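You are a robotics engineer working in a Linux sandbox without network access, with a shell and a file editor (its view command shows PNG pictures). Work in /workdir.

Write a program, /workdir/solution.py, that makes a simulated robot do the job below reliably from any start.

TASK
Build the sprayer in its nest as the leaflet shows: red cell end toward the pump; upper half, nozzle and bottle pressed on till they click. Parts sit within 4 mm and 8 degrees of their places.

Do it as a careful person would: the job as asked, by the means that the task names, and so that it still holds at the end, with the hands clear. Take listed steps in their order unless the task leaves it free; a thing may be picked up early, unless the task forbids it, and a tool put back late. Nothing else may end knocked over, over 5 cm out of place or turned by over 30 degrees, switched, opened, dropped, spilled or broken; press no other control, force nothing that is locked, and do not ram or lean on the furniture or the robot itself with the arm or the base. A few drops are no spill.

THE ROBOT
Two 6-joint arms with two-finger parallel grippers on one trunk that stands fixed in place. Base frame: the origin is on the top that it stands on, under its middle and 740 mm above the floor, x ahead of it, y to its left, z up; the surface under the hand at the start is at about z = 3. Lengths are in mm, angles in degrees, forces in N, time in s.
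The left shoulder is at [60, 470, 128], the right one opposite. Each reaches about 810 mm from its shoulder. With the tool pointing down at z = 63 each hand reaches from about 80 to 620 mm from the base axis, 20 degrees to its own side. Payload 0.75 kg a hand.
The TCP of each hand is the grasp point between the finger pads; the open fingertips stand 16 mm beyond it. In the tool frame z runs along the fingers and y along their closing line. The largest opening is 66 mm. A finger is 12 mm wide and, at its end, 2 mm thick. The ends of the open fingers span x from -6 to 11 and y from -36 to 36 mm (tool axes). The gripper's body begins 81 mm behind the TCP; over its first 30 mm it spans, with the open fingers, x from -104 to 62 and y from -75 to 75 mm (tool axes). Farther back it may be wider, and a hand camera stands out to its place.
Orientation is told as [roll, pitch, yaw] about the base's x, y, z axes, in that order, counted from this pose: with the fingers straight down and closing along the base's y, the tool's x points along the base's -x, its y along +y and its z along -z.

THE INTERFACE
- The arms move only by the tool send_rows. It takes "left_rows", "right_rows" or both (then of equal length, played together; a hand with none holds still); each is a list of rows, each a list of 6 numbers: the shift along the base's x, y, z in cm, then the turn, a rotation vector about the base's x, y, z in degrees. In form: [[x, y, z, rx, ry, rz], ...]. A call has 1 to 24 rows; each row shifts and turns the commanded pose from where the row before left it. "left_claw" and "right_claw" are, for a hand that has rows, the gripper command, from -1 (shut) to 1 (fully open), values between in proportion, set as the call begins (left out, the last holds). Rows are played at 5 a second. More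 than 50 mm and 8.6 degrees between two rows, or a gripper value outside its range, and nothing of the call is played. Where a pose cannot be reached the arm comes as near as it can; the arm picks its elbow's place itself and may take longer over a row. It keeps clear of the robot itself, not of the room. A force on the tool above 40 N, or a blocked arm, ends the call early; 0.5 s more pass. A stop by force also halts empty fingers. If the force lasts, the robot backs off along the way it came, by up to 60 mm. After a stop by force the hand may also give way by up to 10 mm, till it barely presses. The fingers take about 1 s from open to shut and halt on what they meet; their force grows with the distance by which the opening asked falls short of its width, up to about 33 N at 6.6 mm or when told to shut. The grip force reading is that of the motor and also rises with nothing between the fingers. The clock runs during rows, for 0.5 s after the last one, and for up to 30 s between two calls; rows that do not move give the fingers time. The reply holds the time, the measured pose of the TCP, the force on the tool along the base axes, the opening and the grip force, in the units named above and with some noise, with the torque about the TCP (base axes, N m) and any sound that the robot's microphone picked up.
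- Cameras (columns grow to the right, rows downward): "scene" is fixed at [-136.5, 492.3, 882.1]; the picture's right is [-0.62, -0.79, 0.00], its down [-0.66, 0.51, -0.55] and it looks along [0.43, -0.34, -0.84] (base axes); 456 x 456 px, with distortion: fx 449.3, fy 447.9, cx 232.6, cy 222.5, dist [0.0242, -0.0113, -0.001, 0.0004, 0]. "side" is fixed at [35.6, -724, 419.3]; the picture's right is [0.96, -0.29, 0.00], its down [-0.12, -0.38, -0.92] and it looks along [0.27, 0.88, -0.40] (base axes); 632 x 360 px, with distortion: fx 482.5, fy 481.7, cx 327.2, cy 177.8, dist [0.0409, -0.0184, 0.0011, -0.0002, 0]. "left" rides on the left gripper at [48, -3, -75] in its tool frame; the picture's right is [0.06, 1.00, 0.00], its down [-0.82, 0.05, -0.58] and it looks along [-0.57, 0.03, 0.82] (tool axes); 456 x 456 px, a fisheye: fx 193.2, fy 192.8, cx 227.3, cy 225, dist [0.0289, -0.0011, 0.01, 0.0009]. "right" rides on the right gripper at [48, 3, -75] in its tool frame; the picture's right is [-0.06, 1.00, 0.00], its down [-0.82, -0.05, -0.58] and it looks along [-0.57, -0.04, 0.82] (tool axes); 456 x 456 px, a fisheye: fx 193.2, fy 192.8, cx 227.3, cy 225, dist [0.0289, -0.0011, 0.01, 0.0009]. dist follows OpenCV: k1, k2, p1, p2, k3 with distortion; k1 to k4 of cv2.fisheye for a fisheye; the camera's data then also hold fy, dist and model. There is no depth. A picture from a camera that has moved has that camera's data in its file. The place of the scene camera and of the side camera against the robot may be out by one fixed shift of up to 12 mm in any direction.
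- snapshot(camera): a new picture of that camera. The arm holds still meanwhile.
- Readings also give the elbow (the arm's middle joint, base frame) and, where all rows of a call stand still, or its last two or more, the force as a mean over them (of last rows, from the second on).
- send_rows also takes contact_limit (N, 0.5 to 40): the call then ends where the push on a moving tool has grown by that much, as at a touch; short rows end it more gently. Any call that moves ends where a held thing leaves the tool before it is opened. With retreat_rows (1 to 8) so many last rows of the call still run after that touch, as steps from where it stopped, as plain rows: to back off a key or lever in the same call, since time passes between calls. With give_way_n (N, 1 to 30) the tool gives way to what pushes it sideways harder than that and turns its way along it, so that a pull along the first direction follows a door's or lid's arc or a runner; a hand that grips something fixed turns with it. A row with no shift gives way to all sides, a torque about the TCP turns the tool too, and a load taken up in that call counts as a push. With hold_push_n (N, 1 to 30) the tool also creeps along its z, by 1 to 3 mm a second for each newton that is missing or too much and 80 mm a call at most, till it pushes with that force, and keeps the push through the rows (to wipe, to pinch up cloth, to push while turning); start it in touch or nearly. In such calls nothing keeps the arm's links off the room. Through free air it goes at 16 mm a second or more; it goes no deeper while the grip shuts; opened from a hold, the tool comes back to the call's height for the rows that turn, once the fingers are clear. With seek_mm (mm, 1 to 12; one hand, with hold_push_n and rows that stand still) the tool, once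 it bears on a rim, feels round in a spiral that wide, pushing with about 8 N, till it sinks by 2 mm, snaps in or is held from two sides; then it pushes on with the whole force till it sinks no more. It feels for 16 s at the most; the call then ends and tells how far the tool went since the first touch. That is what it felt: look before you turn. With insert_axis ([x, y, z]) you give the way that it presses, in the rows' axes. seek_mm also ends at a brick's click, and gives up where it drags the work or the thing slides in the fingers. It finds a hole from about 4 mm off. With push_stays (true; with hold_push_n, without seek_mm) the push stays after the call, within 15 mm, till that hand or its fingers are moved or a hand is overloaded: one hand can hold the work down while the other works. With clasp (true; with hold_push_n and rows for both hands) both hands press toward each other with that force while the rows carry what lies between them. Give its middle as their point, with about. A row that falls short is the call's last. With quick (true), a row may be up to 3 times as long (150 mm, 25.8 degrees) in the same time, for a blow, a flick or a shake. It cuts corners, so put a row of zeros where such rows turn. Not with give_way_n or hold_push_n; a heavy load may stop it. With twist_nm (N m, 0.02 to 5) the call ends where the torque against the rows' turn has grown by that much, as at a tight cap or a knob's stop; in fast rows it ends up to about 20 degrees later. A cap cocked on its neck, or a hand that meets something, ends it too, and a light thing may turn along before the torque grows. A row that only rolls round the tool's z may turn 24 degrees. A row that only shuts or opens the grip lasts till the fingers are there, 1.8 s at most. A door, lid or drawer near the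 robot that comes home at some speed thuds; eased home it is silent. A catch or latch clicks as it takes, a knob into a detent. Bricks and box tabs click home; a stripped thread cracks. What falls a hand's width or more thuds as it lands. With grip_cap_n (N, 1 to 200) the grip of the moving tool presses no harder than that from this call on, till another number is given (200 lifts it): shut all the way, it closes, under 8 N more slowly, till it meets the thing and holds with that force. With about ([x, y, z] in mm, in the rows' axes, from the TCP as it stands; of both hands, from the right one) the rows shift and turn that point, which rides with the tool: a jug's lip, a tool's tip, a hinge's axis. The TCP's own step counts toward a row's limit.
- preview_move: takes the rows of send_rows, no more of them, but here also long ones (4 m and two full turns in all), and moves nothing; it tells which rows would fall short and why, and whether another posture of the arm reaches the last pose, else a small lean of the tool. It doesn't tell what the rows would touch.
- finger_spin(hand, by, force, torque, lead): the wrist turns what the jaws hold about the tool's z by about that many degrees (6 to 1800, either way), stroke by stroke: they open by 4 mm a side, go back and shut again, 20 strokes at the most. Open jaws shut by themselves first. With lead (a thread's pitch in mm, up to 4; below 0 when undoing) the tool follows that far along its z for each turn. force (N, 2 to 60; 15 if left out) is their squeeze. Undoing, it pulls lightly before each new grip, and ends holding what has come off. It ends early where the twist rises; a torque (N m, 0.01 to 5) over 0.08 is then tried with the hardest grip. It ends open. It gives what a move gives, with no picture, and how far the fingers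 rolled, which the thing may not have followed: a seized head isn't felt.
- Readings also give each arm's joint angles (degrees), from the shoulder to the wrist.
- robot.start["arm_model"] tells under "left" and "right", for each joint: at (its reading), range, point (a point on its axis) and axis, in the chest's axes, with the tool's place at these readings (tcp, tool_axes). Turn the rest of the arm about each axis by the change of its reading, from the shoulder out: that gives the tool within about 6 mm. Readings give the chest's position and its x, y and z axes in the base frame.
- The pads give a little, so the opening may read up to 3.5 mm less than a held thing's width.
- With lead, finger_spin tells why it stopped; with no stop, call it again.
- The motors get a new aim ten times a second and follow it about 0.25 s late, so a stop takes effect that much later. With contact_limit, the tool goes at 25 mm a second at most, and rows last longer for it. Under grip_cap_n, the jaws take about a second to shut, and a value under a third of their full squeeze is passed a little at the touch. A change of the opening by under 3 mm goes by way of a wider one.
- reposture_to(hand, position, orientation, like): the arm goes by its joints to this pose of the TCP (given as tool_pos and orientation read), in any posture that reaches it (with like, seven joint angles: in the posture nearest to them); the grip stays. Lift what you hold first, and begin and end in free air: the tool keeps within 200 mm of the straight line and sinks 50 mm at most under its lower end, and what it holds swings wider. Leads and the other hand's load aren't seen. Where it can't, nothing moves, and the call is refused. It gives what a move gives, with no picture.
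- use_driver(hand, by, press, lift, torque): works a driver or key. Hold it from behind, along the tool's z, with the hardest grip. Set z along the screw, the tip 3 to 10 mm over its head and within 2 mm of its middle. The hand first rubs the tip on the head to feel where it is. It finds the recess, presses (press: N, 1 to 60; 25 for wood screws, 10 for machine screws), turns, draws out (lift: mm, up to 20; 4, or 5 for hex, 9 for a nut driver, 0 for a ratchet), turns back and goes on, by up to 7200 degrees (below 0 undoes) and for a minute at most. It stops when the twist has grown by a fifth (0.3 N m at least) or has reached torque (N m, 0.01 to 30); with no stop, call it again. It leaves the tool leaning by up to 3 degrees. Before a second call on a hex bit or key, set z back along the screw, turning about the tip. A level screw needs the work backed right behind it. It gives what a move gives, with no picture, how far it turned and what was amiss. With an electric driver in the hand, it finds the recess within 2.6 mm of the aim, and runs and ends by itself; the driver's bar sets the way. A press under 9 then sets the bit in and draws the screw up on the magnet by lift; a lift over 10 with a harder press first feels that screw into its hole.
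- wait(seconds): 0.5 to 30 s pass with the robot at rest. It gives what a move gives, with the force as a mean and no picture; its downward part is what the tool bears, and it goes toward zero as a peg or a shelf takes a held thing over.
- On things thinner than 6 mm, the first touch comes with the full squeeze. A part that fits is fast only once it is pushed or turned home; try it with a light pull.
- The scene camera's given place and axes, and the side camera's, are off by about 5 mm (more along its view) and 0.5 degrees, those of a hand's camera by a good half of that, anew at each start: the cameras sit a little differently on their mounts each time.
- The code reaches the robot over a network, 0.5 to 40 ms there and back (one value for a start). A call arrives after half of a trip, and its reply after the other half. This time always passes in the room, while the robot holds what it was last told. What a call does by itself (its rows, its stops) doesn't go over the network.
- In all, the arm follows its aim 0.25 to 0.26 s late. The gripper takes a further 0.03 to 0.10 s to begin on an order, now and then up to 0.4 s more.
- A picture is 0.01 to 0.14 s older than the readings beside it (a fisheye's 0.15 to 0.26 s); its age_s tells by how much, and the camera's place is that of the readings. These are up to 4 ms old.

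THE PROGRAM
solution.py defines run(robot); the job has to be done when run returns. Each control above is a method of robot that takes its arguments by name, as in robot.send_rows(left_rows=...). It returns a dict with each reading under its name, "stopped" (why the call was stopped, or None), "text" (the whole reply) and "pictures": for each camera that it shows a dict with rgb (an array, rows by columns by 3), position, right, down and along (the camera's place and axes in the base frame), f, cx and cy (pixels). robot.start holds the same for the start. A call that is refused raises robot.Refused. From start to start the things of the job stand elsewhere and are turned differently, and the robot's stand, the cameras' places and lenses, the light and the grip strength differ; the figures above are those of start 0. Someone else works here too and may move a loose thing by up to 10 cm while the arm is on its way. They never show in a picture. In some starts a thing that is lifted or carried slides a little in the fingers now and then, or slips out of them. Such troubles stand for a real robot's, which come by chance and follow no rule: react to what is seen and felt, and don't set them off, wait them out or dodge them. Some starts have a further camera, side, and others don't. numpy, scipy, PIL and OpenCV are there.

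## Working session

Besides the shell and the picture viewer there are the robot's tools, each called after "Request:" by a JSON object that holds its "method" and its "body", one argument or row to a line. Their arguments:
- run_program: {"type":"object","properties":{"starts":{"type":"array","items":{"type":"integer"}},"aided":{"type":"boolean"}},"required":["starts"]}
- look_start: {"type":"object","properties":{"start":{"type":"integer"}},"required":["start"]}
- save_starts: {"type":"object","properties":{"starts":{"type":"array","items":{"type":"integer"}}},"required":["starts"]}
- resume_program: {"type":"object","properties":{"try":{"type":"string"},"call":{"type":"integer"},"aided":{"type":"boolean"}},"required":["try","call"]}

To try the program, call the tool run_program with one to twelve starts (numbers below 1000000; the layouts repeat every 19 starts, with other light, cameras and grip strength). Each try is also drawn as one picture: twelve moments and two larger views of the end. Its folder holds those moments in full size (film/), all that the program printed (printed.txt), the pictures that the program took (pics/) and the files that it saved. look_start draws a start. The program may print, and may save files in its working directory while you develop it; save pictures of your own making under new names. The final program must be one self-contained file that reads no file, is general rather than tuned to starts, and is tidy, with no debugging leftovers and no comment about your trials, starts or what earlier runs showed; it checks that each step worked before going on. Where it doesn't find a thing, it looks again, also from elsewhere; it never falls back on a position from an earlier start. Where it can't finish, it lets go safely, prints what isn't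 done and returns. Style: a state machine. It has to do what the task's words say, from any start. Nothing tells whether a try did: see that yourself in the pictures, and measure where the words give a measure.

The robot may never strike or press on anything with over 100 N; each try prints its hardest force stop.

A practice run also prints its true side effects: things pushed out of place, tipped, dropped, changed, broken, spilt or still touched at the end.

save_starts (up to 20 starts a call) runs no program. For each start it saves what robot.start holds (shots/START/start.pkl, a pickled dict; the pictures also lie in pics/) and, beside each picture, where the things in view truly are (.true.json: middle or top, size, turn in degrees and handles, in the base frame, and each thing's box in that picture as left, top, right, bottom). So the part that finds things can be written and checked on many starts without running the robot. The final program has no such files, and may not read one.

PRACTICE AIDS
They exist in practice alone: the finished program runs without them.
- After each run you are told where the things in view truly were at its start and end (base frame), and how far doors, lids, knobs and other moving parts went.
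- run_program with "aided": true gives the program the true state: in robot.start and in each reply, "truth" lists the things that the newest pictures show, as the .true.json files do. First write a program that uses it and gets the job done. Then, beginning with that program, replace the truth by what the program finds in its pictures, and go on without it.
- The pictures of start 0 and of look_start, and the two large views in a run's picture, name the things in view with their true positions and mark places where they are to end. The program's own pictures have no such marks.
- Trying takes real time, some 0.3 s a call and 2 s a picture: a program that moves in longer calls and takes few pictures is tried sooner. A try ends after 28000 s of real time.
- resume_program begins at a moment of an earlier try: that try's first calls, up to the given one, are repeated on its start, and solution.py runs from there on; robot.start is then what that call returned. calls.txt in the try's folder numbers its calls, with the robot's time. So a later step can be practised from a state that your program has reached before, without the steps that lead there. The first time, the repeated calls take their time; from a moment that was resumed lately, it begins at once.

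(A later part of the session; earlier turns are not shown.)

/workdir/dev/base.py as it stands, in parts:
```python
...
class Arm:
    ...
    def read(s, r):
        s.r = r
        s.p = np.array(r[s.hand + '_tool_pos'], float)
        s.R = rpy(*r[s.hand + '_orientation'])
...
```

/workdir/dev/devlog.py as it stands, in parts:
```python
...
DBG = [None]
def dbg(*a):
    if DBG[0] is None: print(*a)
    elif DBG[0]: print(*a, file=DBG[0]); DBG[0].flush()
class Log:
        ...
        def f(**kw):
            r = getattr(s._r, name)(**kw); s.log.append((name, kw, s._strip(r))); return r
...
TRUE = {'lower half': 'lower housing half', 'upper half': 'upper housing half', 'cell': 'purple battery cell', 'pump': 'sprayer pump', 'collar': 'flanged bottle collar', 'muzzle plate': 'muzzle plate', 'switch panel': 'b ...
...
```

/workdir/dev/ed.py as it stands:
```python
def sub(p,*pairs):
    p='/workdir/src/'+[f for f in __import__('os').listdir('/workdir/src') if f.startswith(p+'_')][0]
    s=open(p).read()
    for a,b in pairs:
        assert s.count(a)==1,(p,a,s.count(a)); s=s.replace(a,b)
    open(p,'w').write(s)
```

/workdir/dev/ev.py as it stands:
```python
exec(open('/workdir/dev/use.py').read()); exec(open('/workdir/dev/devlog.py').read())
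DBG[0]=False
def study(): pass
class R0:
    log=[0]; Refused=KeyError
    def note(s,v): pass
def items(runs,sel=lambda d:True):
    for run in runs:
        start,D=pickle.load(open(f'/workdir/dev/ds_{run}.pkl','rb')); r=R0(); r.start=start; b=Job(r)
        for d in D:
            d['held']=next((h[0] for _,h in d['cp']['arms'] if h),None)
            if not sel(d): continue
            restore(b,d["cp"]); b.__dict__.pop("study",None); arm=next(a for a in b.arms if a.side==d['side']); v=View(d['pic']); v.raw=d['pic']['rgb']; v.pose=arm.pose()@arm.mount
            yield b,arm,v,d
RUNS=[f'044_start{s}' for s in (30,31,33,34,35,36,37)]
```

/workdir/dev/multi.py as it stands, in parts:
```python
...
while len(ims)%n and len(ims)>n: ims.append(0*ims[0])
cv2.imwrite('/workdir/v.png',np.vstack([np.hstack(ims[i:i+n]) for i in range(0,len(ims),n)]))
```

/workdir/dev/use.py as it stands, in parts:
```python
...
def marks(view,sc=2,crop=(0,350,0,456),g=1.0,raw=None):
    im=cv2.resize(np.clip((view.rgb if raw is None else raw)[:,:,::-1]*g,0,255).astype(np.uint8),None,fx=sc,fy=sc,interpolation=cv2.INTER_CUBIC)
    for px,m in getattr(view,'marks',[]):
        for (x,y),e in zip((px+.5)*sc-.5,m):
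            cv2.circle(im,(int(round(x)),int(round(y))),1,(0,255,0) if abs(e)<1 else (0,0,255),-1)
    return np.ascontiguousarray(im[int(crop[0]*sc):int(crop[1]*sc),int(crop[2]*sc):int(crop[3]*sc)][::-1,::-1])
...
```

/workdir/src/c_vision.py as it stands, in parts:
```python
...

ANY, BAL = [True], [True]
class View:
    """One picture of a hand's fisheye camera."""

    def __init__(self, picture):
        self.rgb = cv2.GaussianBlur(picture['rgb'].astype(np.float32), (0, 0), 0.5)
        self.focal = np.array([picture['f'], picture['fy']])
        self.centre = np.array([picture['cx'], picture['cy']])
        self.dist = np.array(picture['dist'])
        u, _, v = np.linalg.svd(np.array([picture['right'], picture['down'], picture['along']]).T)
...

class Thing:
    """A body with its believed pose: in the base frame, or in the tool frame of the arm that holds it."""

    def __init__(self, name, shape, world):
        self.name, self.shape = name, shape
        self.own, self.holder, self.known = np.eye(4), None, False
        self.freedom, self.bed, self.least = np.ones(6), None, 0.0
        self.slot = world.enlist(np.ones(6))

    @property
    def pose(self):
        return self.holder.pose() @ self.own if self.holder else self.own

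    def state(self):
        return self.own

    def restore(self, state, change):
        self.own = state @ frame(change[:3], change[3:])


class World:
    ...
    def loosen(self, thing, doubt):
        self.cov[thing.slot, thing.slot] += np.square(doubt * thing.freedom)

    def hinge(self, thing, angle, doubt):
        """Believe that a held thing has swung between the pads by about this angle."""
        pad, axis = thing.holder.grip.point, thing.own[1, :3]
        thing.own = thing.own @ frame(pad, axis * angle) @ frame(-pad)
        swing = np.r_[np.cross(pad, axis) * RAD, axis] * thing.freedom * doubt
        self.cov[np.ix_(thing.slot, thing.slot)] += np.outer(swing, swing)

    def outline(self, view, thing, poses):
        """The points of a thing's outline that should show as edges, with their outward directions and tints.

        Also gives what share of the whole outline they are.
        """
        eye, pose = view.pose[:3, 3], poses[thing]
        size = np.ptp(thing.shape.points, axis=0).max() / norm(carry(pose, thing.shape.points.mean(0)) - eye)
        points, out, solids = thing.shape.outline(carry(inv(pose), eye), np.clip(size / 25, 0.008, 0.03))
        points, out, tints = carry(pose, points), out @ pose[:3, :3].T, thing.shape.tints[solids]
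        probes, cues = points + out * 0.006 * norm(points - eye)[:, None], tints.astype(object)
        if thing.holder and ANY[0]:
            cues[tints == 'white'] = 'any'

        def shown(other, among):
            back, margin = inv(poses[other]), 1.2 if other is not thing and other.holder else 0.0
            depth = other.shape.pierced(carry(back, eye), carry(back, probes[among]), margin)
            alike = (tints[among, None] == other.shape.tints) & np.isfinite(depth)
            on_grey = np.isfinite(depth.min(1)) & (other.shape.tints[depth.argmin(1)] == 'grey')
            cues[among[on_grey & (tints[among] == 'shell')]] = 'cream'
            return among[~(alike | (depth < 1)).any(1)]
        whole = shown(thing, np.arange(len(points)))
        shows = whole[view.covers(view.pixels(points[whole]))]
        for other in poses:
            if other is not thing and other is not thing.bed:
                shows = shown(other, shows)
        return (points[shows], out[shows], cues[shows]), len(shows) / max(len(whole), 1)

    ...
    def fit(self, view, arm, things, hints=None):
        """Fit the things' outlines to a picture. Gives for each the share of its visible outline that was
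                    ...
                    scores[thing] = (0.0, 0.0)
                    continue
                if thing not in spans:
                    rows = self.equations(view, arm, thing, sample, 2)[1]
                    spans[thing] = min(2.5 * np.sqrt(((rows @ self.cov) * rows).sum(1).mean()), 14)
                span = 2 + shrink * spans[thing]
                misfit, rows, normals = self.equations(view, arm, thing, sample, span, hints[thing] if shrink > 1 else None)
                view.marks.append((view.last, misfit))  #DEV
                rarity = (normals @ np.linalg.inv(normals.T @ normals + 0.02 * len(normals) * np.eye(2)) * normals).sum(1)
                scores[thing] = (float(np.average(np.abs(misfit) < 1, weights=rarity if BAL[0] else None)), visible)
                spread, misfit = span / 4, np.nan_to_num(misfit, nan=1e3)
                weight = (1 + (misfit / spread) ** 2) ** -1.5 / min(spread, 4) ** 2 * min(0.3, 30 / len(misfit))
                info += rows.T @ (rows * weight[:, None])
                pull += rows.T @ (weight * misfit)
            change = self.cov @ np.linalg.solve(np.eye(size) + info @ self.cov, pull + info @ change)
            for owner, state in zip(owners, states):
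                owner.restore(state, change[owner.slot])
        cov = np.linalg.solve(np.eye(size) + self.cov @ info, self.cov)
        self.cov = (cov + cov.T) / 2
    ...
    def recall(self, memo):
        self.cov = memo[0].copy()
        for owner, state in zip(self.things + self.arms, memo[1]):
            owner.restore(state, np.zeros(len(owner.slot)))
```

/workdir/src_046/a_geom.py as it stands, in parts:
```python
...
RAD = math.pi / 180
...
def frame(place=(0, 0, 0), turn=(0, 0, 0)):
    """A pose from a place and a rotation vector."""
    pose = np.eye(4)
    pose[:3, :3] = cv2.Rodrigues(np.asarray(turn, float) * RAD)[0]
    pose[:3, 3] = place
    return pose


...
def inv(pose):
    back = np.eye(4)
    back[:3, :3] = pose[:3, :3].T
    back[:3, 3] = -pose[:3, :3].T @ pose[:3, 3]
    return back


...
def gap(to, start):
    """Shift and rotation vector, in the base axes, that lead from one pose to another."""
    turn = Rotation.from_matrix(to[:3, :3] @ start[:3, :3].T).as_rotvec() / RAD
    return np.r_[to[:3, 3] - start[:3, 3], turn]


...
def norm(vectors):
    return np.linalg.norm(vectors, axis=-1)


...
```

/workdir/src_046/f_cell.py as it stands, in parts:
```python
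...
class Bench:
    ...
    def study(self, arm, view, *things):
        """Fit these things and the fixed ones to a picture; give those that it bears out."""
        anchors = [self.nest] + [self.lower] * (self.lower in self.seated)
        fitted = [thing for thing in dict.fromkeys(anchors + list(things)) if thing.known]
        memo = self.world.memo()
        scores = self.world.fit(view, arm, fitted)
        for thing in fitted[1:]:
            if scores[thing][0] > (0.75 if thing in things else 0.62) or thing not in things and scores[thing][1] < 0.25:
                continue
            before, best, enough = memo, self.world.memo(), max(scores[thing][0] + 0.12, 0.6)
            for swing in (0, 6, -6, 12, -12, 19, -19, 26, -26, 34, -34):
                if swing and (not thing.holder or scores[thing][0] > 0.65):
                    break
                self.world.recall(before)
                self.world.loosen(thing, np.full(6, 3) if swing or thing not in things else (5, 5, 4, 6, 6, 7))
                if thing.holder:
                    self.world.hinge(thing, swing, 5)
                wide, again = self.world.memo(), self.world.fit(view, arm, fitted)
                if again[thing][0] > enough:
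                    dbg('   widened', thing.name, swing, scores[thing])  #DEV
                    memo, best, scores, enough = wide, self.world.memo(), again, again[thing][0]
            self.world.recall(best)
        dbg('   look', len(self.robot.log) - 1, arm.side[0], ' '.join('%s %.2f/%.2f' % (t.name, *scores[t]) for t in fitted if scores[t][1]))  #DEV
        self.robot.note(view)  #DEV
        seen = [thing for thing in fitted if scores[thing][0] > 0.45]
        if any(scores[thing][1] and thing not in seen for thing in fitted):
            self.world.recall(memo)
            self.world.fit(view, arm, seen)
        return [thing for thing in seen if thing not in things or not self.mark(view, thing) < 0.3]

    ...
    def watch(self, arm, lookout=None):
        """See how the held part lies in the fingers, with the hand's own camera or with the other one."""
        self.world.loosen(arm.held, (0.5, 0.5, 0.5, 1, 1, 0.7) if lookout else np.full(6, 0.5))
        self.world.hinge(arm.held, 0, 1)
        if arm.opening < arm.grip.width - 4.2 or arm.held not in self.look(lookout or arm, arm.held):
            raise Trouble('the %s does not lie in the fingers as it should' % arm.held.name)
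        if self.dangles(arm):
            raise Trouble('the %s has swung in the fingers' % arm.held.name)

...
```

```bash
cd /workdir; cat > dev/ev5.py <<'EOF'
exec(open('/workdir/dev/ev.py').read())
import collections
R=collections.defaultdict(list)
runs=[f'046_start{s}' for s in (38,40,42,44,45,46,47,51,54)]
for b,arm,v,d in items(runs):
    T=[b.things[n] for n in d['things']]
    F=[t for t in dict.fromkeys([b.nest]+[b.lower]*(b.lower in b.seated)+T) if t.known]
    memo=b.world.memo(); S=[]
    for c in ((0,0),(1,1)):
        ANY[0],BAL[0]=c; b.world.recall(memo); S.append(b.world.fit(v,arm,F))
    for t in F:
        if S[1][t][1]>0: R[(t.name,'held' if t.holder is arm else 'other' if t.holder else 'seated' if t in b.seated else 'free')].append((S[0][t][0],S[1][t][0],int(d['run'][-2:]),d['i']))
for k in sorted(R):
    a=np.array(R[k]); o=a[np.argsort(a[:,1])[:5]]; print(k,len(a),np.percentile(a[:,0],[5,15,50]).round(2),np.percentile(a[:,1],[5,15,50]).round(2),' '.join('%d:%d=%.2f(%.2f)'%(x[2],x[3],x[1],x[0]) for x in o))
EOF
python dev/ev5.py
```

```text
('bottle', 'free') 18 [0.98 0.99 1.  ] [0.98 0.99 1.  ] 38:477=0.98(0.98) 54:420=0.98(0.98) 44:549=0.98(0.99) 40:524=1.00(1.00) 40:526=1.00(1.00)
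('bottle', 'held') 36 [0.82 0.93 0.96] [0.85 0.92 0.96] 47:583=0.53(0.53) 44:563=0.82(0.82) 44:557=0.86(0.81) 47:581=0.87(0.89) 44:559=0.88(0.86)
('bottle', 'seated') 18 [0.83 0.88 0.92] [0.88 0.91 0.94] 38:512=0.87(0.81) 38:542=0.88(0.83) 54:451=0.91(0.90) 42:476=0.92(0.90) 44:583=0.92(0.88)
('cell', 'free') 55 [0.77 0.85 0.94] [0.71 0.74 0.86] 38:127=0.00(0.00) 46:80=0.60(0.64) 51:118=0.70(0.87) 54:93=0.71(0.74) 42:126=0.71(0.80)
('cell', 'held') 45 [0.61 0.72 0.84] [0.58 0.68 0.8 ] 45:25=0.21(0.27) 45:23=0.55(0.59) 54:98=0.58(0.61) 46:87=0.61(0.64) 46:92=0.61(0.64)
('cell', 'seated') 12 [0.81 0.95 1.  ] [0.72 0.89 1.  ] 54:326=0.50(0.65) 45:453=0.89(0.95) 45:309=0.89(0.95) 51:406=0.93(0.97) 42:318=1.00(1.00)
('collar', 'free') 27 [0.86 0.92 0.97] [0.86 0.89 0.97] 38:227=0.81(0.84) 44:208=0.85(0.84) 47:255=0.88(0.93) 40:186=0.89(0.91) 54:206=0.89(0.92)
('collar', 'held') 55 [0.68 0.76 0.84] [0.84 0.86 0.93] 38:199=0.74(0.58) 38:209=0.82(0.68) 54:164=0.83(0.76) 47:250=0.85(0.84) 40:159=0.85(0.69)
('collar', 'seated') 12 [0.8  0.81 0.84] [0.74 0.76 0.8 ] 45:309=0.73(0.80) 45:453=0.76(0.82) 54:326=0.76(0.81) 51:406=0.77(0.83) 47:455=0.79(0.84)
('lower half', 'free') 29 [0.75 0.79 0.83] [0.75 0.79 0.83] 40:53=0.73(0.73) 45:55=0.74(0.74) 47:71=0.75(0.76) 40:51=0.77(0.77) 38:69=0.79(0.79)
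('lower half', 'held') 58 [0.34 0.65 0.75] [0.37 0.63 0.75] 47:83=0.29(0.27) 47:91=0.30(0.29) 47:79=0.31(0.30) 47:87=0.38(0.35) 40:60=0.59(0.62)
('lower half', 'seated') 586 [0.43 0.55 0.75] [0.39 0.54 0.73] 42:163=0.03(0.05) 42:161=0.06(0.09) 40:395=0.14(0.11) 44:219=0.19(0.30) 42:150=0.21(0.21)
('muzzle plate', 'free') 37 [0.63 0.89 0.98] [0.49 0.82 0.95] 44:256=0.40(0.62) 44:258=0.47(0.63) 44:303=0.49(0.61) 40:231=0.75(0.87) 54:256=0.76(0.87)
('muzzle plate', 'held') 76 [0.23 0.32 0.78] [0.39 0.5  0.82] 44:231=0.28(0.24) 44:245=0.35(0.11) 44:237=0.38(0.41) 44:263=0.38(0.56) 44:285=0.39(0.34)
('muzzle plate', 'seated') 12 [0.54 0.79 0.88] [0.51 0.68 0.8 ] 44:462=0.31(0.24) 54:326=0.68(0.79) 38:373=0.68(0.79) 47:407=0.69(0.79) 40:419=0.78(0.88)
('nest', 'free') 851 [0.69 0.8  0.93] [0.66 0.78 0.92] 42:333=0.00(0.00) 42:325=0.35(0.19) 40:424=0.42(0.25) 51:75=0.42(0.65) 45:459=0.46(0.38)
('nozzle', 'free') 18 [0.97 0.97 0.99] [0.97 0.97 0.99] 44:521=0.97(0.97) 51:466=0.97(0.97) 40:492=0.97(0.97) 45:506=0.97(0.97) 54:384=0.99(0.99)
('nozzle', 'held') 36 [0.81 0.86 0.94] [0.83 0.87 0.93] 38:453=0.82(0.78) 38:451=0.83(0.86) 47:545=0.83(0.81) 40:499=0.85(0.86) 51:480=0.86(0.80)
('nozzle', 'seated') 16 [0.8 1.  1. ] [0.8 1.  1. ] 47:625=0.39(0.40) 38:525=0.93(0.93) 38:542=1.00(1.00) 38:512=1.00(1.00) 42:442=1.00(1.00)
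('pump', 'free') 45 [0.58 0.68 0.81] [0.58 0.68 0.8 ] 42:155=0.00(0.00) 51:170=0.41(0.45) 46:109=0.58(0.58) 38:40=0.58(0.59) 45:124=0.65(0.66)
('pump', 'held') 35 [0.57 0.67 0.75] [0.66 0.79 0.83] 42:43=0.50(0.46) 45:133=0.65(0.53) 45:130=0.66(0.59) 45:136=0.70(0.62) 38:53=0.79(0.72)
('pump', 'seated') 12 [0.9  0.92 0.95] [0.9  0.91 0.95] 45:309=0.88(0.89) 47:455=0.90(0.91) 45:453=0.92(0.92) 54:326=0.92(0.92) 38:373=0.94(0.95)
('switch panel', 'free') 35 [0.86 0.93 0.98] [0.79 0.95 0.99] 46:232=0.66(0.82) 40:236=0.73(0.82) 40:234=0.82(0.96) 44:308=0.92(0.87) 42:275=0.92(0.88)
('switch panel', 'held') 79 [0.12 0.57 0.9 ] [0.34 0.7  0.92] 46:307=0.13(0.03) 46:278=0.15(0.11) 46:303=0.31(0.00) 44:346=0.33(0.19) 46:299=0.34(0.03)
('switch panel', 'seated') 3 [0.83 0.85 0.94] [0.78 0.81 0.91] 45:453=0.77(0.82) 47:464=0.91(0.94) 40:419=0.94(0.97)
('upper half', 'free') 28 [0.85 0.87 0.91] [0.85 0.86 0.91] 40:285=0.84(0.84) 45:316=0.84(0.84) 40:393=0.86(0.86) 42:325=0.86(0.87) 51:412=0.86(0.87)
('upper half', 'held') 17 [0.7  0.73 0.8 ] [0.69 0.73 0.82] 40:430=0.68(0.69) 54:336=0.70(0.74) 45:466=0.73(0.70) 47:418=0.74(0.72) 45:434=0.77(0.79)
('upper half', 'other') 46 [0.92 0.93 0.97] [0.86 0.89 0.94] 47:421=0.77(0.87) 47:424=0.83(0.93) 44:480=0.86(0.90) 54:341=0.86(0.92) 45:325=0.86(0.95)
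```

```bash
cd /workdir; cat > dev/ev6.py <<'EOF'
exec(open('/workdir/dev/ev.py').read())
kw=dict(a.split('=') for a in sys.argv[2:]); kw={k:eval(v) for k,v in kw.items()}; n=kw.pop('n',3); ims=[]
for spec in sys.argv[1].split(';'):
    run,ids=spec.split(':'); ids=[int(i) for i in ids.split(',')]
    for b,arm,v,d in items([run if '_' in run else '046_start'+run],lambda d:d['i'] in ids):
        T=[b.things[n_] for n_ in d['things']]
        F=[t for t in dict.fromkeys([b.nest]+[b.lower]*(b.lower in b.seated)+T) if t.known]
        S=b.world.fit(v,arm,F); print(run,d['i'],{t.name:np.round(S[t],2) for t in F})
        im=marks(v,kw.get('sc',1.5),kw.get('crop',(60,345,70,390)),kw.get('g',1.0),raw=v.raw.astype(float)); cv2.putText(im,'%s:%d'%(run,d['i']),(3,14),0,.5,(0,255,255),1); ims.append(im)
while len(ims)%n and len(ims)>n: ims.append(0*ims[0])
cv2.imwrite('/workdir/v.png',np.vstack([np.hstack(ims[i:i+n]) for i in range(0,len(ims),n)]))
EOF
python dev/ev6.py "43:305,307,316,419,568;44:219" sc=1.6 n=3 "crop=(50,345,70,390)"
```

```text
43 305 {'nest': array([0.98, 0.32]), 'lower half': array([0.43, 0.45]), 'switch panel': array([1., 1.])}
43 307 {'nest': array([1.  , 0.26]), 'lower half': array([0.28, 0.41]), 'switch panel': array([0.92, 1.  ])}
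43 316 {'nest': array([0.94, 0.3 ]), 'lower half': array([0.32, 0.36]), 'switch panel': array([0.96, 0.62])}
43 419 {'nest': array([0.95, 0.2 ]), 'lower half': array([0.56, 0.58])}
43 568 {'nest': array([0.83, 0.19]), 'lower half': array([0.61, 0.58])}
44 219 {'nest': array([0.98, 0.31]), 'lower half': array([0.19, 0.16]), 'muzzle plate': array([0.89, 0.62])}
```

View /workdir/v.png

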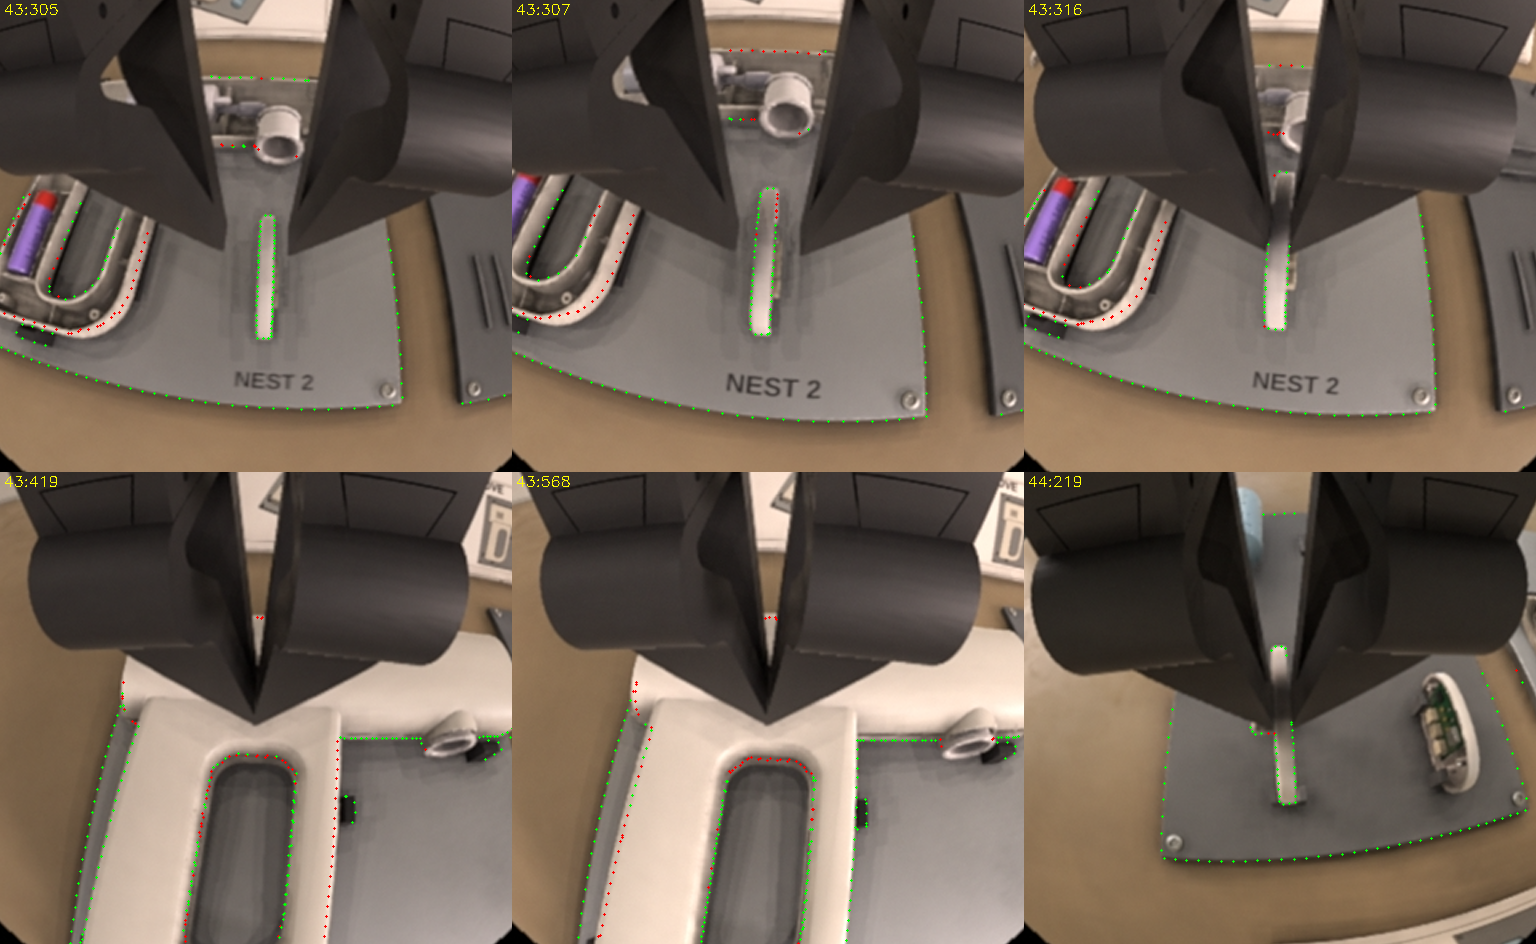

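```bash
cd /workdir; python - <<'EOF'
exec(open('dev/ed.py').read())
sub('c',("        if thing.holder and ANY[0]:\n","        if thing.holder:\n"),
("ANY, BAL = [True], [True]\nclass View:","class View:"),
("""                rarity = (normals @ np.linalg.inv(normals.T @ normals + 0.02 * len(normals) * np.eye(2)) * normals).sum(1)
                scores[thing] = (float(np.average(np.abs(misfit) < 1, weights=rarity if BAL[0] else None)), visible)
""","""                scores[thing] = (support(normals[np.abs(misfit) < 1]) / support(normals), visible)
"""),
("class Thing:\n",'''def support(normals):
    """How firmly edge points with these normals pin an outline down, both ways across the picture."""
    return math.sqrt(np.linalg.det(normals.T @ normals + 0.01 * len(normals) * np.eye(2)))


class Thing:
'''),
('''    def hinge(self, thing, angle, doubt):
        """Believe that a held thing has swung between the pads by about this angle."""
        pad, axis = thing.holder.grip.point, thing.own[1, :3]
        thing.own = thing.own @ frame(pad, axis * angle) @ frame(-pad)
        swing = np.r_[np.cross(pad, axis) * RAD, axis] * thing.freedom * doubt
        self.cov[np.ix_(thing.slot, thing.slot)] += np.outer(swing, swing)
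''','''    def hinge(self, thing, angle, doubt):
        """Believe that a held thing has swung between the pads by about this angle, and may have slid along them."""
        pad, axis = thing.holder.grip.point, thing.own[1, :3]
        thing.own = thing.own @ frame(pad, axis * angle) @ frame(-pad)
        slides = np.c_[thing.own[[0, 2], :3], np.zeros((2, 3))] / 2
        ways = np.vstack([slides, np.r_[np.cross(pad, axis) * RAD, axis]]) * thing.freedom * doubt
        self.cov[np.ix_(thing.slot, thing.slot)] += ways.T @ ways
'''))
sub('f',("""            before, best, enough = memo, self.world.memo(), max(scores[thing][0] + 0.12, 0.6)
            for swing in (0, 6, -6, 12, -12, 19, -19, 26, -26, 34, -34):
                if swing and (not thing.holder or scores[thing][0] > 0.65):
                    break
                self.world.recall(before)
                self.world.loosen(thing, np.full(6, 3) if swing or thing not in things else (5, 5, 4, 6, 6, 7))
                if thing.holder:
                    self.world.hinge(thing, swing, 5)
                wide, again = self.world.memo(), self.world.fit(view, arm, fitted)
                if again[thing][0] > enough:
                    dbg('   widened', thing.name, swing, scores[thing])  #DEV
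                    memo, best, scores, enough = wide, self.world.memo(), again, again[thing][0]
""","""            before, best, enough = memo, self.world.memo(), max(scores[thing][0] + 0.15, 0.6)
            for swing in (0, 6, -6, 12, -12, 19, -19, 26, -26, 34, -34):
                if swing and (not thing.holder or scores[thing][0] > 0.6):
                    break
                self.world.recall(before)
                if thing.holder:
                    self.world.loosen(thing, np.full(6, 3 if thing in (self.lower, self.upper) else 1))
                    self.world.hinge(thing, swing, 6)
                else:
                    self.world.loosen(thing, (5, 5, 4, 6, 6, 7) if thing in things else np.full(6, 3))
                wide, again = self.world.memo(), self.world.fit(view, arm, fitted)
                if again[thing][0] > enough:
                    dbg('   widened', thing.name, swing, np.round(scores[thing], 2), np.round(again[thing], 2))  #DEV
                    memo, best, scores, enough = wide, self.world.memo(), again, again[thing][0]
"""),
("""        self.world.loosen(arm.held, (0.5, 0.5, 0.5, 1, 1, 0.7) if lookout else np.full(6, 0.5))
""","""        self.world.loosen(arm.held, (0.4, 0.4, 0.4, 1, 1, 0.7) if lookout else np.full(6, 0.3))
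"""))
EOF
cat > dev/ev7.py <<'EOF'
"""sequential replay of held things with the new study"""
exec(open('/workdir/dev/ev.py').read())
runs=sys.argv[1:] or [f'046_start{s}' for s in (38,39,40,41,42,43,44,45,46,47,51,54)]+RUNS
last=None; import io
for b,arm,v,d in items(runs,lambda d:d['held'] and d['held'] in d['things']):
    t=b.things[d['held']]; a=t.holder
    key=(d['run'],d['held'],tuple(a.hold.round(3).ravel()))
    if key!=last: own=t.own.copy(); last=key; first=own.copy(); prev=np.zeros(6)
    t.own=own.copy(); DBG[0]=io.StringIO(); seen=b.study(arm,v,t); txt=DBG[0].getvalue(); own=t.own.copy()
    g=gap(inv(first)@t.own,np.eye(4))*t.freedom
    if t not in seen or 'widened '+t.name in txt or norm(g-prev)>3.5:
        print(d['run'][1:3],d['run'][-2:],d['i'],t.name,'SEEN' if t in seen else 'lost',g.round(1),txt.strip().split(t.name)[-1],[l.split(t.name)[1] for l in txt.split('\n') if 'widened '+t.name in l],d['truth'][TRUE[t.name]]['tilt'])
    prev=g
EOF
time python dev/ev7.py 2>&1 | cut -c1-190
```

```text
46 38 241 muzzle plate SEEN [-1.1  0.1 -0.8  0.3 -1.8  0.1]  0.82/0.54 [' 0 [0.63 0.59] [0.82 0.54]'] 90
46 39 53 lower half SEEN [ 1.2  0.8 -5.6  0.7  3.3  0.1]  0.77/0.45 [' 0 [0.4  0.44] [0.77 0.45]'] 5
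46 39 123 pump SEEN [-0.3 -0.2 -2.4 -0.   3.7 -0.5]  0.91/0.78 [' 0 [0.59 0.74] [0.91 0.78]'] 2
46 39 201 muzzle plate SEEN [ 1.3 -0.2 -0.2 -0.5 -0.2 -0.3]  0.83/0.58 [' 0 [0.66 0.6 ] [0.83 0.58]'] 90
46 39 283 switch panel SEEN [-6.1  0.4 -1.1  1.6 26.1  0.1]  0.62/0.73 [' 26 [0.18 0.57] [0.62 0.73]'] 94
46 39 309 switch panel lost [-5.7  1.  -0.8  2.6 25.7  0.8]  0.20/0.49 [] 88
46 39 321 switch panel SEEN [-4.3  2.9 -4.7  2.   7.7  0.4]  0.74/0.45 [' -19 [0.53 0.55] [0.74 0.45]'] 88
46 39 331 switch panel SEEN [-6.6  3.6 -3.9  1.8 16.1  0.2]  0.96/0.33 [' 6 [0.43 0.28] [0.96 0.33]'] 88
46 39 333 switch panel lost [-6.6  3.6 -3.9  1.8 16.1  0.2]  0.41/0.65 [] 89
46 39 346 switch panel SEEN [-2.9  4.1 -2.9  1.8 -3.2 -0.3]  0.96/0.28 [' -19 [0.51 0.35] [0.96 0.28]'] 89
46 39 348 switch panel SEEN [-7.8  3.  -2.8  0.9 16.4 -0.6]  0.61/0.67 [' 19 [0.34 0.67] [0.61 0.67]'] 89
46 39 362 switch panel SEEN [-8.   3.  -2.6  1.1 15.5 -0.3]  0.55/0.71 [] 90
46 39 385 switch panel SEEN [-1.1  0.8 -0.1  2.4  5.2 -0.4]  0.60/0.60 [' 6 [0.19 0.59] [0.6 0.6]'] 93
46 39 387 switch panel lost [-1.1  0.8 -0.1  2.4  5.2 -0.4]  0.21/0.60 [] 88
46 39 390 switch panel SEEN [-4.2  1.   0.2  2.6  7.  -0.5]  0.68/0.58 [' 0 [0.18 0.6 ] [0.68 0.58]'] 86
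46 39 410 switch panel SEEN [-5.7  2.3  1.2  2.8  4.7 -0.8]  0.81/0.53 [' -6 [0.02 0.45] [0.81 0.53]'] 88
46 39 428 switch panel SEEN [-8.2  3.5  2.   2.6  8.2 -1.3]  0.88/0.32 [' 0 [0.35 0.32] [0.88 0.32]'] 88
46 39 430 switch panel SEEN [ -4.1   2.8   4.6   1.7 -23.8  -1.4]  0.79/0.61 [' -34 [0.55 0.64] [0.79 0.61]'] 87
46 39 443 switch panel SEEN [-10.3   3.2   4.5   1.5  -2.4  -1.7]  0.64/0.51 [' 19 [0.08 0.46] [0.64 0.51]'] 87
46 39 445 switch panel SEEN [-16.7   2.9   6.1   2.6  18.   -0.7]  0.67/0.75 [' 19 [0.29 0.7 ] [0.67 0.75]'] 90
46 39 478 upper half SEEN [ 4.3 -1.7 -6.2 -0.6  3.4 -1. ]  0.78/0.39 [' 0 [0.45 0.39] [0.78 0.39]'] 3
46 39 485 upper half SEEN [  4.6  -4.1 -11.6   0.2   7.   -1.7]  0.93/0.51 [' 0 [0.73 0.49] [0.93 0.51]'] 3
46 40 89 cell SEEN [-0.9  0.   0.5  0.  -0.4  0.2]  0.92/0.64 [' 0 [0.74 0.62] [0.92 0.64]'] 1
46 41 345 switch panel SEEN [-0.  -0.1 -1.1  0.4  0.8  0.4]  0.83/0.58 [' 0 [0.63 0.58] [0.83 0.58]'] 93
46 41 374 switch panel SEEN [-3.2  0.1 -1.2  1.   6.1 -0.1]  0.67/0.64 [' 6 [0.2  0.55] [0.67 0.64]'] 93
46 42 22 cell SEEN [-2.2 -0.1  2.4  0.   0.   0.1]  1.00/0.64 [' 0 [0.72 0.64] [1.   0.64]'] 1
46 42 43 pump SEEN [-0.1  0.1 -2.1  0.   1.8 -0.1]  0.92/0.78 [' 0 [0.45 0.78] [0.92 0.78]'] 3
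46 43 620 nozzle SEEN [-0.4 -0.8  3.2 15.  -0.  -0.2]  0.71/0.63 [' 12 [0.2  0.61] [0.71 0.63]'] 129
46 43 735 nozzle SEEN [-0.7 -2.1  0.2 29.8  0.  -2.9]  0.81/0.63 [' 6 [0.53 0.66] [0.81 0.63]'] 109
46 43 798 nozzle SEEN [-0.3 -1.6  0.7 36.8  0.  -3.2]  0.93/0.63 [' 0 [0.27 0.62] [0.93 0.63]'] 104
46 44 263 muzzle plate SEEN [-5.6 -0.2  0.1 -0.5 19.9  0.8]  0.62/0.64 [' 19 [0.13 0.58] [0.62 0.64]'] 91
46 44 285 muzzle plate SEEN [-7.7 -0.5  0.9  0.6 24.1  2.2]  0.74/0.61 [' 0 [0.37 0.62] [0.74 0.61]'] 91
46 44 298 muzzle plate SEEN [-13.3  -0.5   2.3   1.2  42.2   1.1]  0.83/0.49 [' 19 [0.47 0.41] [0.83 0.49]'] 89
46 44 346 switch panel SEEN [-0.  -1.3  3.7  0.1 -0.5 -1. ]  0.64/0.79 [' 0 [0.3  0.79] [0.64 0.79]'] 95
46 44 348 switch panel SEEN [ 0.4 -1.9  4.6  0.6 -4.7 -0.9]  0.63/0.80 [' 6 [0.39 0.91] [0.63 0.8 ]'] 98
46 44 363 switch panel lost [ 0.4 -1.9  4.6  0.6 -4.7 -0.9]  0.34/0.75 [] 90
46 44 365 switch panel SEEN [  3.2  -1.2   5.1   0.6 -13.9  -1.8]  0.65/0.78 [' 12 [0.29 0.77] [0.65 0.78]'] 91
46 44 375 switch panel SEEN [-1.2 -0.   3.   0.2 -1.9 -2.6]  0.94/0.64 [' -6 [0.6  0.75] [0.94 0.64]'] 87
46 44 377 switch panel SEEN [-1.6 -0.2  2.3 -0.5 -6.2 -2. ]  0.95/0.55 [] 89
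46 44 391 switch panel SEEN [-1.3 -0.2  3.8 -0.1 -5.4 -1.1]  0.96/0.55 [' 0 [0.6  0.55] [0.96 0.55]'] 89
46 44 409 switch panel SEEN [-0.9 -0.2  5.  -0.  -4.5 -0.3]  0.98/0.55 [' 0 [0.55 0.59] [0.98 0.55]'] 92
46 44 444 switch panel SEEN [-1.6 -0.1  1.8 -0.2 -1.3 -0. ]  0.90/0.59 [' 0 [0.61 0.64] [0.9  0.59]'] 90
46 45 23 cell SEEN [-2.2  0.2 -0.2  0.  -5.6 -0.1]  0.70/0.63 [' 6 [0.52 0.62] [0.7  0.63]'] 0
46 45 25 cell SEEN [-2.3 -0.1 -4.6 -0.  -4.3  0.2]  0.91/0.62 [' 0 [0.07 0.64] [0.91 0.62]'] 17
46 46 262 switch panel SEEN [ 0.5 -0.3  0.8  0.1 -1.  -0.9]  0.82/0.62 [' 0 [0.49 0.73] [0.82 0.62]'] 91
46 46 278 switch panel lost [ 0.4 -0.1  1.1 -0.1 -1.3 -0.9]  0.38/0.84 [] 96
46 46 293 switch panel lost [ 0.4 -0.1  1.1 -0.1 -1.3 -0.9]  0.12/0.91 [] 100
46 46 299 switch panel SEEN [ 3.8 -1.1 -0.9 -1.4 -8.9 -2. ]  0.78/0.71 [' -6 [0.59 0.72] [0.78 0.71]'] 79
46 46 307 switch panel SEEN [  4.8  -1.3  -1.4  -1.5 -15.4  -2. ]  0.71/0.65 [' -6 [0.46 0.65] [0.71 0.65]'] 82
46 46 347 switch panel SEEN [-0.8 -0.3  1.3 -0.7 -3.6 -0.3]  0.98/0.57 [' 0 [0.64 0.57] [0.98 0.57]'] 91
46 47 79 lower half SEEN [ -2.    0.1 -23.   -0.4  16.   -0.3]  0.61/0.45 [' 12 [0.3  0.47] [0.61 0.45]'] 14
46 47 83 lower half lost [ -2.    0.1 -23.   -0.4  16.   -0.3]  0.36/0.44 [] 26
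46 47 87 lower half SEEN [ -3.   -0.2 -28.9   0.3  19.2  -0.6]  0.47/0.42 [] 24
46 47 377 switch panel SEEN [-0.9  0.1 -0.4  0.4 -0.4 -0.3]  0.90/0.58 [' 0 [0.57 0.59] [0.9  0.58]'] 90
46 47 400 switch panel SEEN [-1.3  0.   0.6  0.3  1.8 -0.2]  0.89/0.41 [' 0 [0.26 0.32] [0.89 0.41]'] 92
46 47 583 bottle SEEN [ 1.3 -0.2  0.9 -0.  -5.8 -1.1]  0.99/0.85 [' 0 [0.53 0.84] [0.99 0.85]'] 98
46 51 399 switch panel SEEN [ 1.4 -0.2 -1.3 -0.  -6.3 -0.5]  0.83/0.55 [' 0 [0.63 0.57] [0.83 0.55]'] 90
46 54 220 muzzle plate SEEN [-0.5 -0.1  1.2 -0.2 -3.8 -0.2]  0.76/0.60 [' 0 [0.58 0.59] [0.76 0.6 ]'] 89
44 30 169 cell SEEN [  1.2  -0.8  -6.7  -0.  -15.   -1. ]  0.74/0.65 [' -6 [0.47 0.66] [0.74 0.65]'] 11
44 30 305 cell lost [ 1.1 -1.  -3.  -0.  -8.  -0.4]  0.00/0.44 [] 72
44 31 356 upper half SEEN [-0.9 -1.8 -8.3  1.1  6.   0.9]  0.92/0.49 [' 0 [0.32 0.45] [0.92 0.49]'] 5
44 33 46 lower half SEEN [ -3.2   5.6  27.5  -1.  -22.3   4.4]  0.73/0.38 [' -19 [0.1  0.52] [0.73 0.38]'] 25
44 33 48 lower half SEEN [-10.    4.1  32.7  -1.  -33.5   2.7]  0.84/0.35 [' -12 [0.25 0.37] [0.84 0.35]'] 10
44 33 93 lower half SEEN [-13.4   2.1  34.6  -7.6 -30.4  -1.4]  0.79/0.37 [' 0 [0.27 0.36] [0.79 0.37]'] 8
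44 34 484 switch panel SEEN [-0.5  0.1  1.   1.8 -4.   0.2]  0.98/0.57 [' 0 [0.63 0.57] [0.98 0.57]'] 89
44 34 504 switch panel SEEN [ 0.5  0.2 -0.1  1.8 -4.  -0. ]  0.90/0.54 [' 0 [0.67 0.56] [0.9  0.54]'] 89
44 35 187 cell SEEN [ 0.3  0.9 -1.2  0.  19.1  0.1]  0.60/0.69 [' 19 [0.41 0.69] [0.6  0.69]'] 14
real	3m19.175s
user	6m14.398s
sys	0m1.004s
```

```bash
cd /workdir; for s in 46 44; do awk '/STATE slot switch/{on=1} /STATE (park|check) switch/{if(on)exit} on' runs/046_start$s/dbg.txt | cut -c1-150 | head -48; echo; done
```

```text
STATE slot switch panel call 241
   look 243 r nest 0.78/0.13 lower half 0.80/0.41 switch panel 0.66/0.71
   look 246 r nest 0.87/0.11 lower half 0.75/0.32 switch panel 0.81/0.60
   settle 5 [-0.3 -0.6 -1.4  0.1 -0.2  0.2]
   touch 11.1 F -0.6 11.3 lag 1.5
   look 262 r nest 0.82/0.12 lower half 0.50/0.33 switch panel 0.78/0.71
   settle 9 [ 2.9 -3.  -1.6 -1.3  0.8 -0.1]
   touch 0.6 F -1.1 7.03 lag 1.2
   widened switch panel 0 (0.41379310344827586, 0.6304347826086957)
   look 276 r nest 0.89/0.10 lower half 0.78/0.29 switch panel 0.84/0.67
   felt [9.75 9.75]
   offset switch panel [-1.   5.9  4.2  3.8 -3.9 -1.5] T [340, 79, 32] -2 93 [15, 49]
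   widened switch panel 0 (0.1111111111111111, 0.7659574468085106)
   look 278 r nest 0.89/0.10 lower half 0.74/0.32 switch panel 0.61/0.84
   settle 9 [ 0.1  0.1 -1.7 -1.1 -3.5 -0.9]
   touch 0.2 F -1.6 8.3 lag 1.5
   look 293 r nest 0.74/0.10 lower half 0.82/0.33 switch panel 0.12/0.91
SETBACK the switch panel does not lie in the fingers as it should
STATE recover switch panel call 293
STATE slot switch panel call 297
   look 299 r nest 0.74/0.12 lower half 0.74/0.40 switch panel 0.03/0.76
SETBACK the switch panel does not lie in the fingers as it should
STATE recover switch panel call 299
STATE slot switch panel call 301
   look 303 r nest 0.78/0.12 lower half 0.81/0.41 switch panel 0.00/0.63
SETBACK the switch panel does not lie in the fingers as it should
STATE recover switch panel call 303

STATE slot switch panel call 313
   look 315 r nest 0.93/0.21 lower half 0.94/0.30 switch panel 0.65/0.55
   look 318 r nest 0.82/0.18 lower half 0.98/0.22 switch panel 0.87/0.54
   settle 4 [ 0.4  0.2  1.3  0.6 -0.1  0.2]
   touch 8.1 F -3.6 11.2 lag 1.4
   look 332 r nest 1.00/0.17 lower half 0.68/0.20 switch panel 0.84/0.55
   settle 9 [ 5.2 -2.7 -0.2  1.5  2.8  0.4]
   touch 0.7 F 5.3 10.85 lag 1.5
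   widened switch panel 0 (0.19047619047619047, 0.75)
   look 346 r nest 0.98/0.18 lower half 0.98/0.23 switch panel 0.74/0.75
   felt [8. 8.]
   offset switch panel [-1.4  3.   5.9  1.6 -4.7 -6.6] T [343, 76, 30] -7 95 [12, 48]
   widened switch panel 0 (0.3269230769230769, 0.9285714285714286)
   look 348 r nest 1.00/0.19 lower half 0.94/0.25 switch panel 0.77/0.70
   settle 9 [ 1.8 -1.1 -1.8  0.4  3.1  0.4]
   touch 2.8 F 6.1 12.97 lag 1.8
   widened switch panel 0 (0.34146341463414637, 0.7321428571428571)
   look 363 r nest 0.95/0.22 lower half 0.83/0.27 switch panel 0.82/0.59
   felt [7.18 1.52]
   offset switch panel [ 0.6 -2.2  3.8 -0.6 -1.6  3.1] T [345, 70, 30] 2 90 [13, 47]
   look 365 r nest 0.98/0.22 lower half 0.81/0.27 switch panel 0.88/0.61
   settle 5 [-0.3  0.4 -0.6 -0.2 -2.4 -0.2]
   touch 0.2 F 6.1 12.2 lag 1.7
   widened switch panel 0 (0.1875, 0.5714285714285714)
   look 375 r nest 0.98/0.21 lower half 0.87/0.30 switch panel 0.84/0.58
   felt [6.69 1.75]
   offset switch panel [ 0.8 -0.9  4.3 -1.4  3.1  3.7] T [345, 71, 30] 3 87 [12, 47]
   look 377 r nest 0.98/0.21 lower half 0.89/0.30 switch panel 0.76/0.59
   settle 9 [-0.7  0.3  0.9 -1.7 -1.8 -0.7]
   touch 0.5 F 5.2 10.57 lag 1.4
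   widened switch panel 0 (0.6764705882352942, 0.6071428571428571)
   look 391 r nest 1.00/0.18 lower half 0.96/0.26 switch panel 0.97/0.59
   felt [6.43 1.96]
   offset switch panel [ 1.1 -0.7  4.  -1.   3.1  2.2] T [345, 73, 29] 2 89 [10, 49]
   look 393 r nest 1.00/0.18 lower half 0.75/0.29 switch panel 0.93/0.54
   settle 9 [-0.9 -0.6 -0.2 -1.6 -2.4 -1.1]
   touch 1.8 F -2.0 6.2 lag 1.3
   look 409 r nest 1.00/0.16 lower half 0.98/0.26 switch panel 0.81/0.55
   felt [5.84 1.65]
   offset switch panel [ 0.2 -0.3  3.1  1.9  2.8  0.9] T [344, 74, 29] 1 92 [10, 48]
SETBACK the switch panel does not go down into its groove
STATE recover switch panel call 409
STATE slot switch panel call 413
   look 415 r nest 0.92/0.19 lower half 0.96/0.30 switch panel 0.76/0.59
   widened switch panel 0 (0.7241379310344828, 0.5272727272727272)
   look 418 r nest 0.98/0.18 lower half 0.94/0.26 switch panel 0.86/0.51
   settle 4 [ 0.2 -0.   1.3  0.3 -1.3 -0.2]
   touch 8.3 F 0.9 7.64 lag 1.4
```

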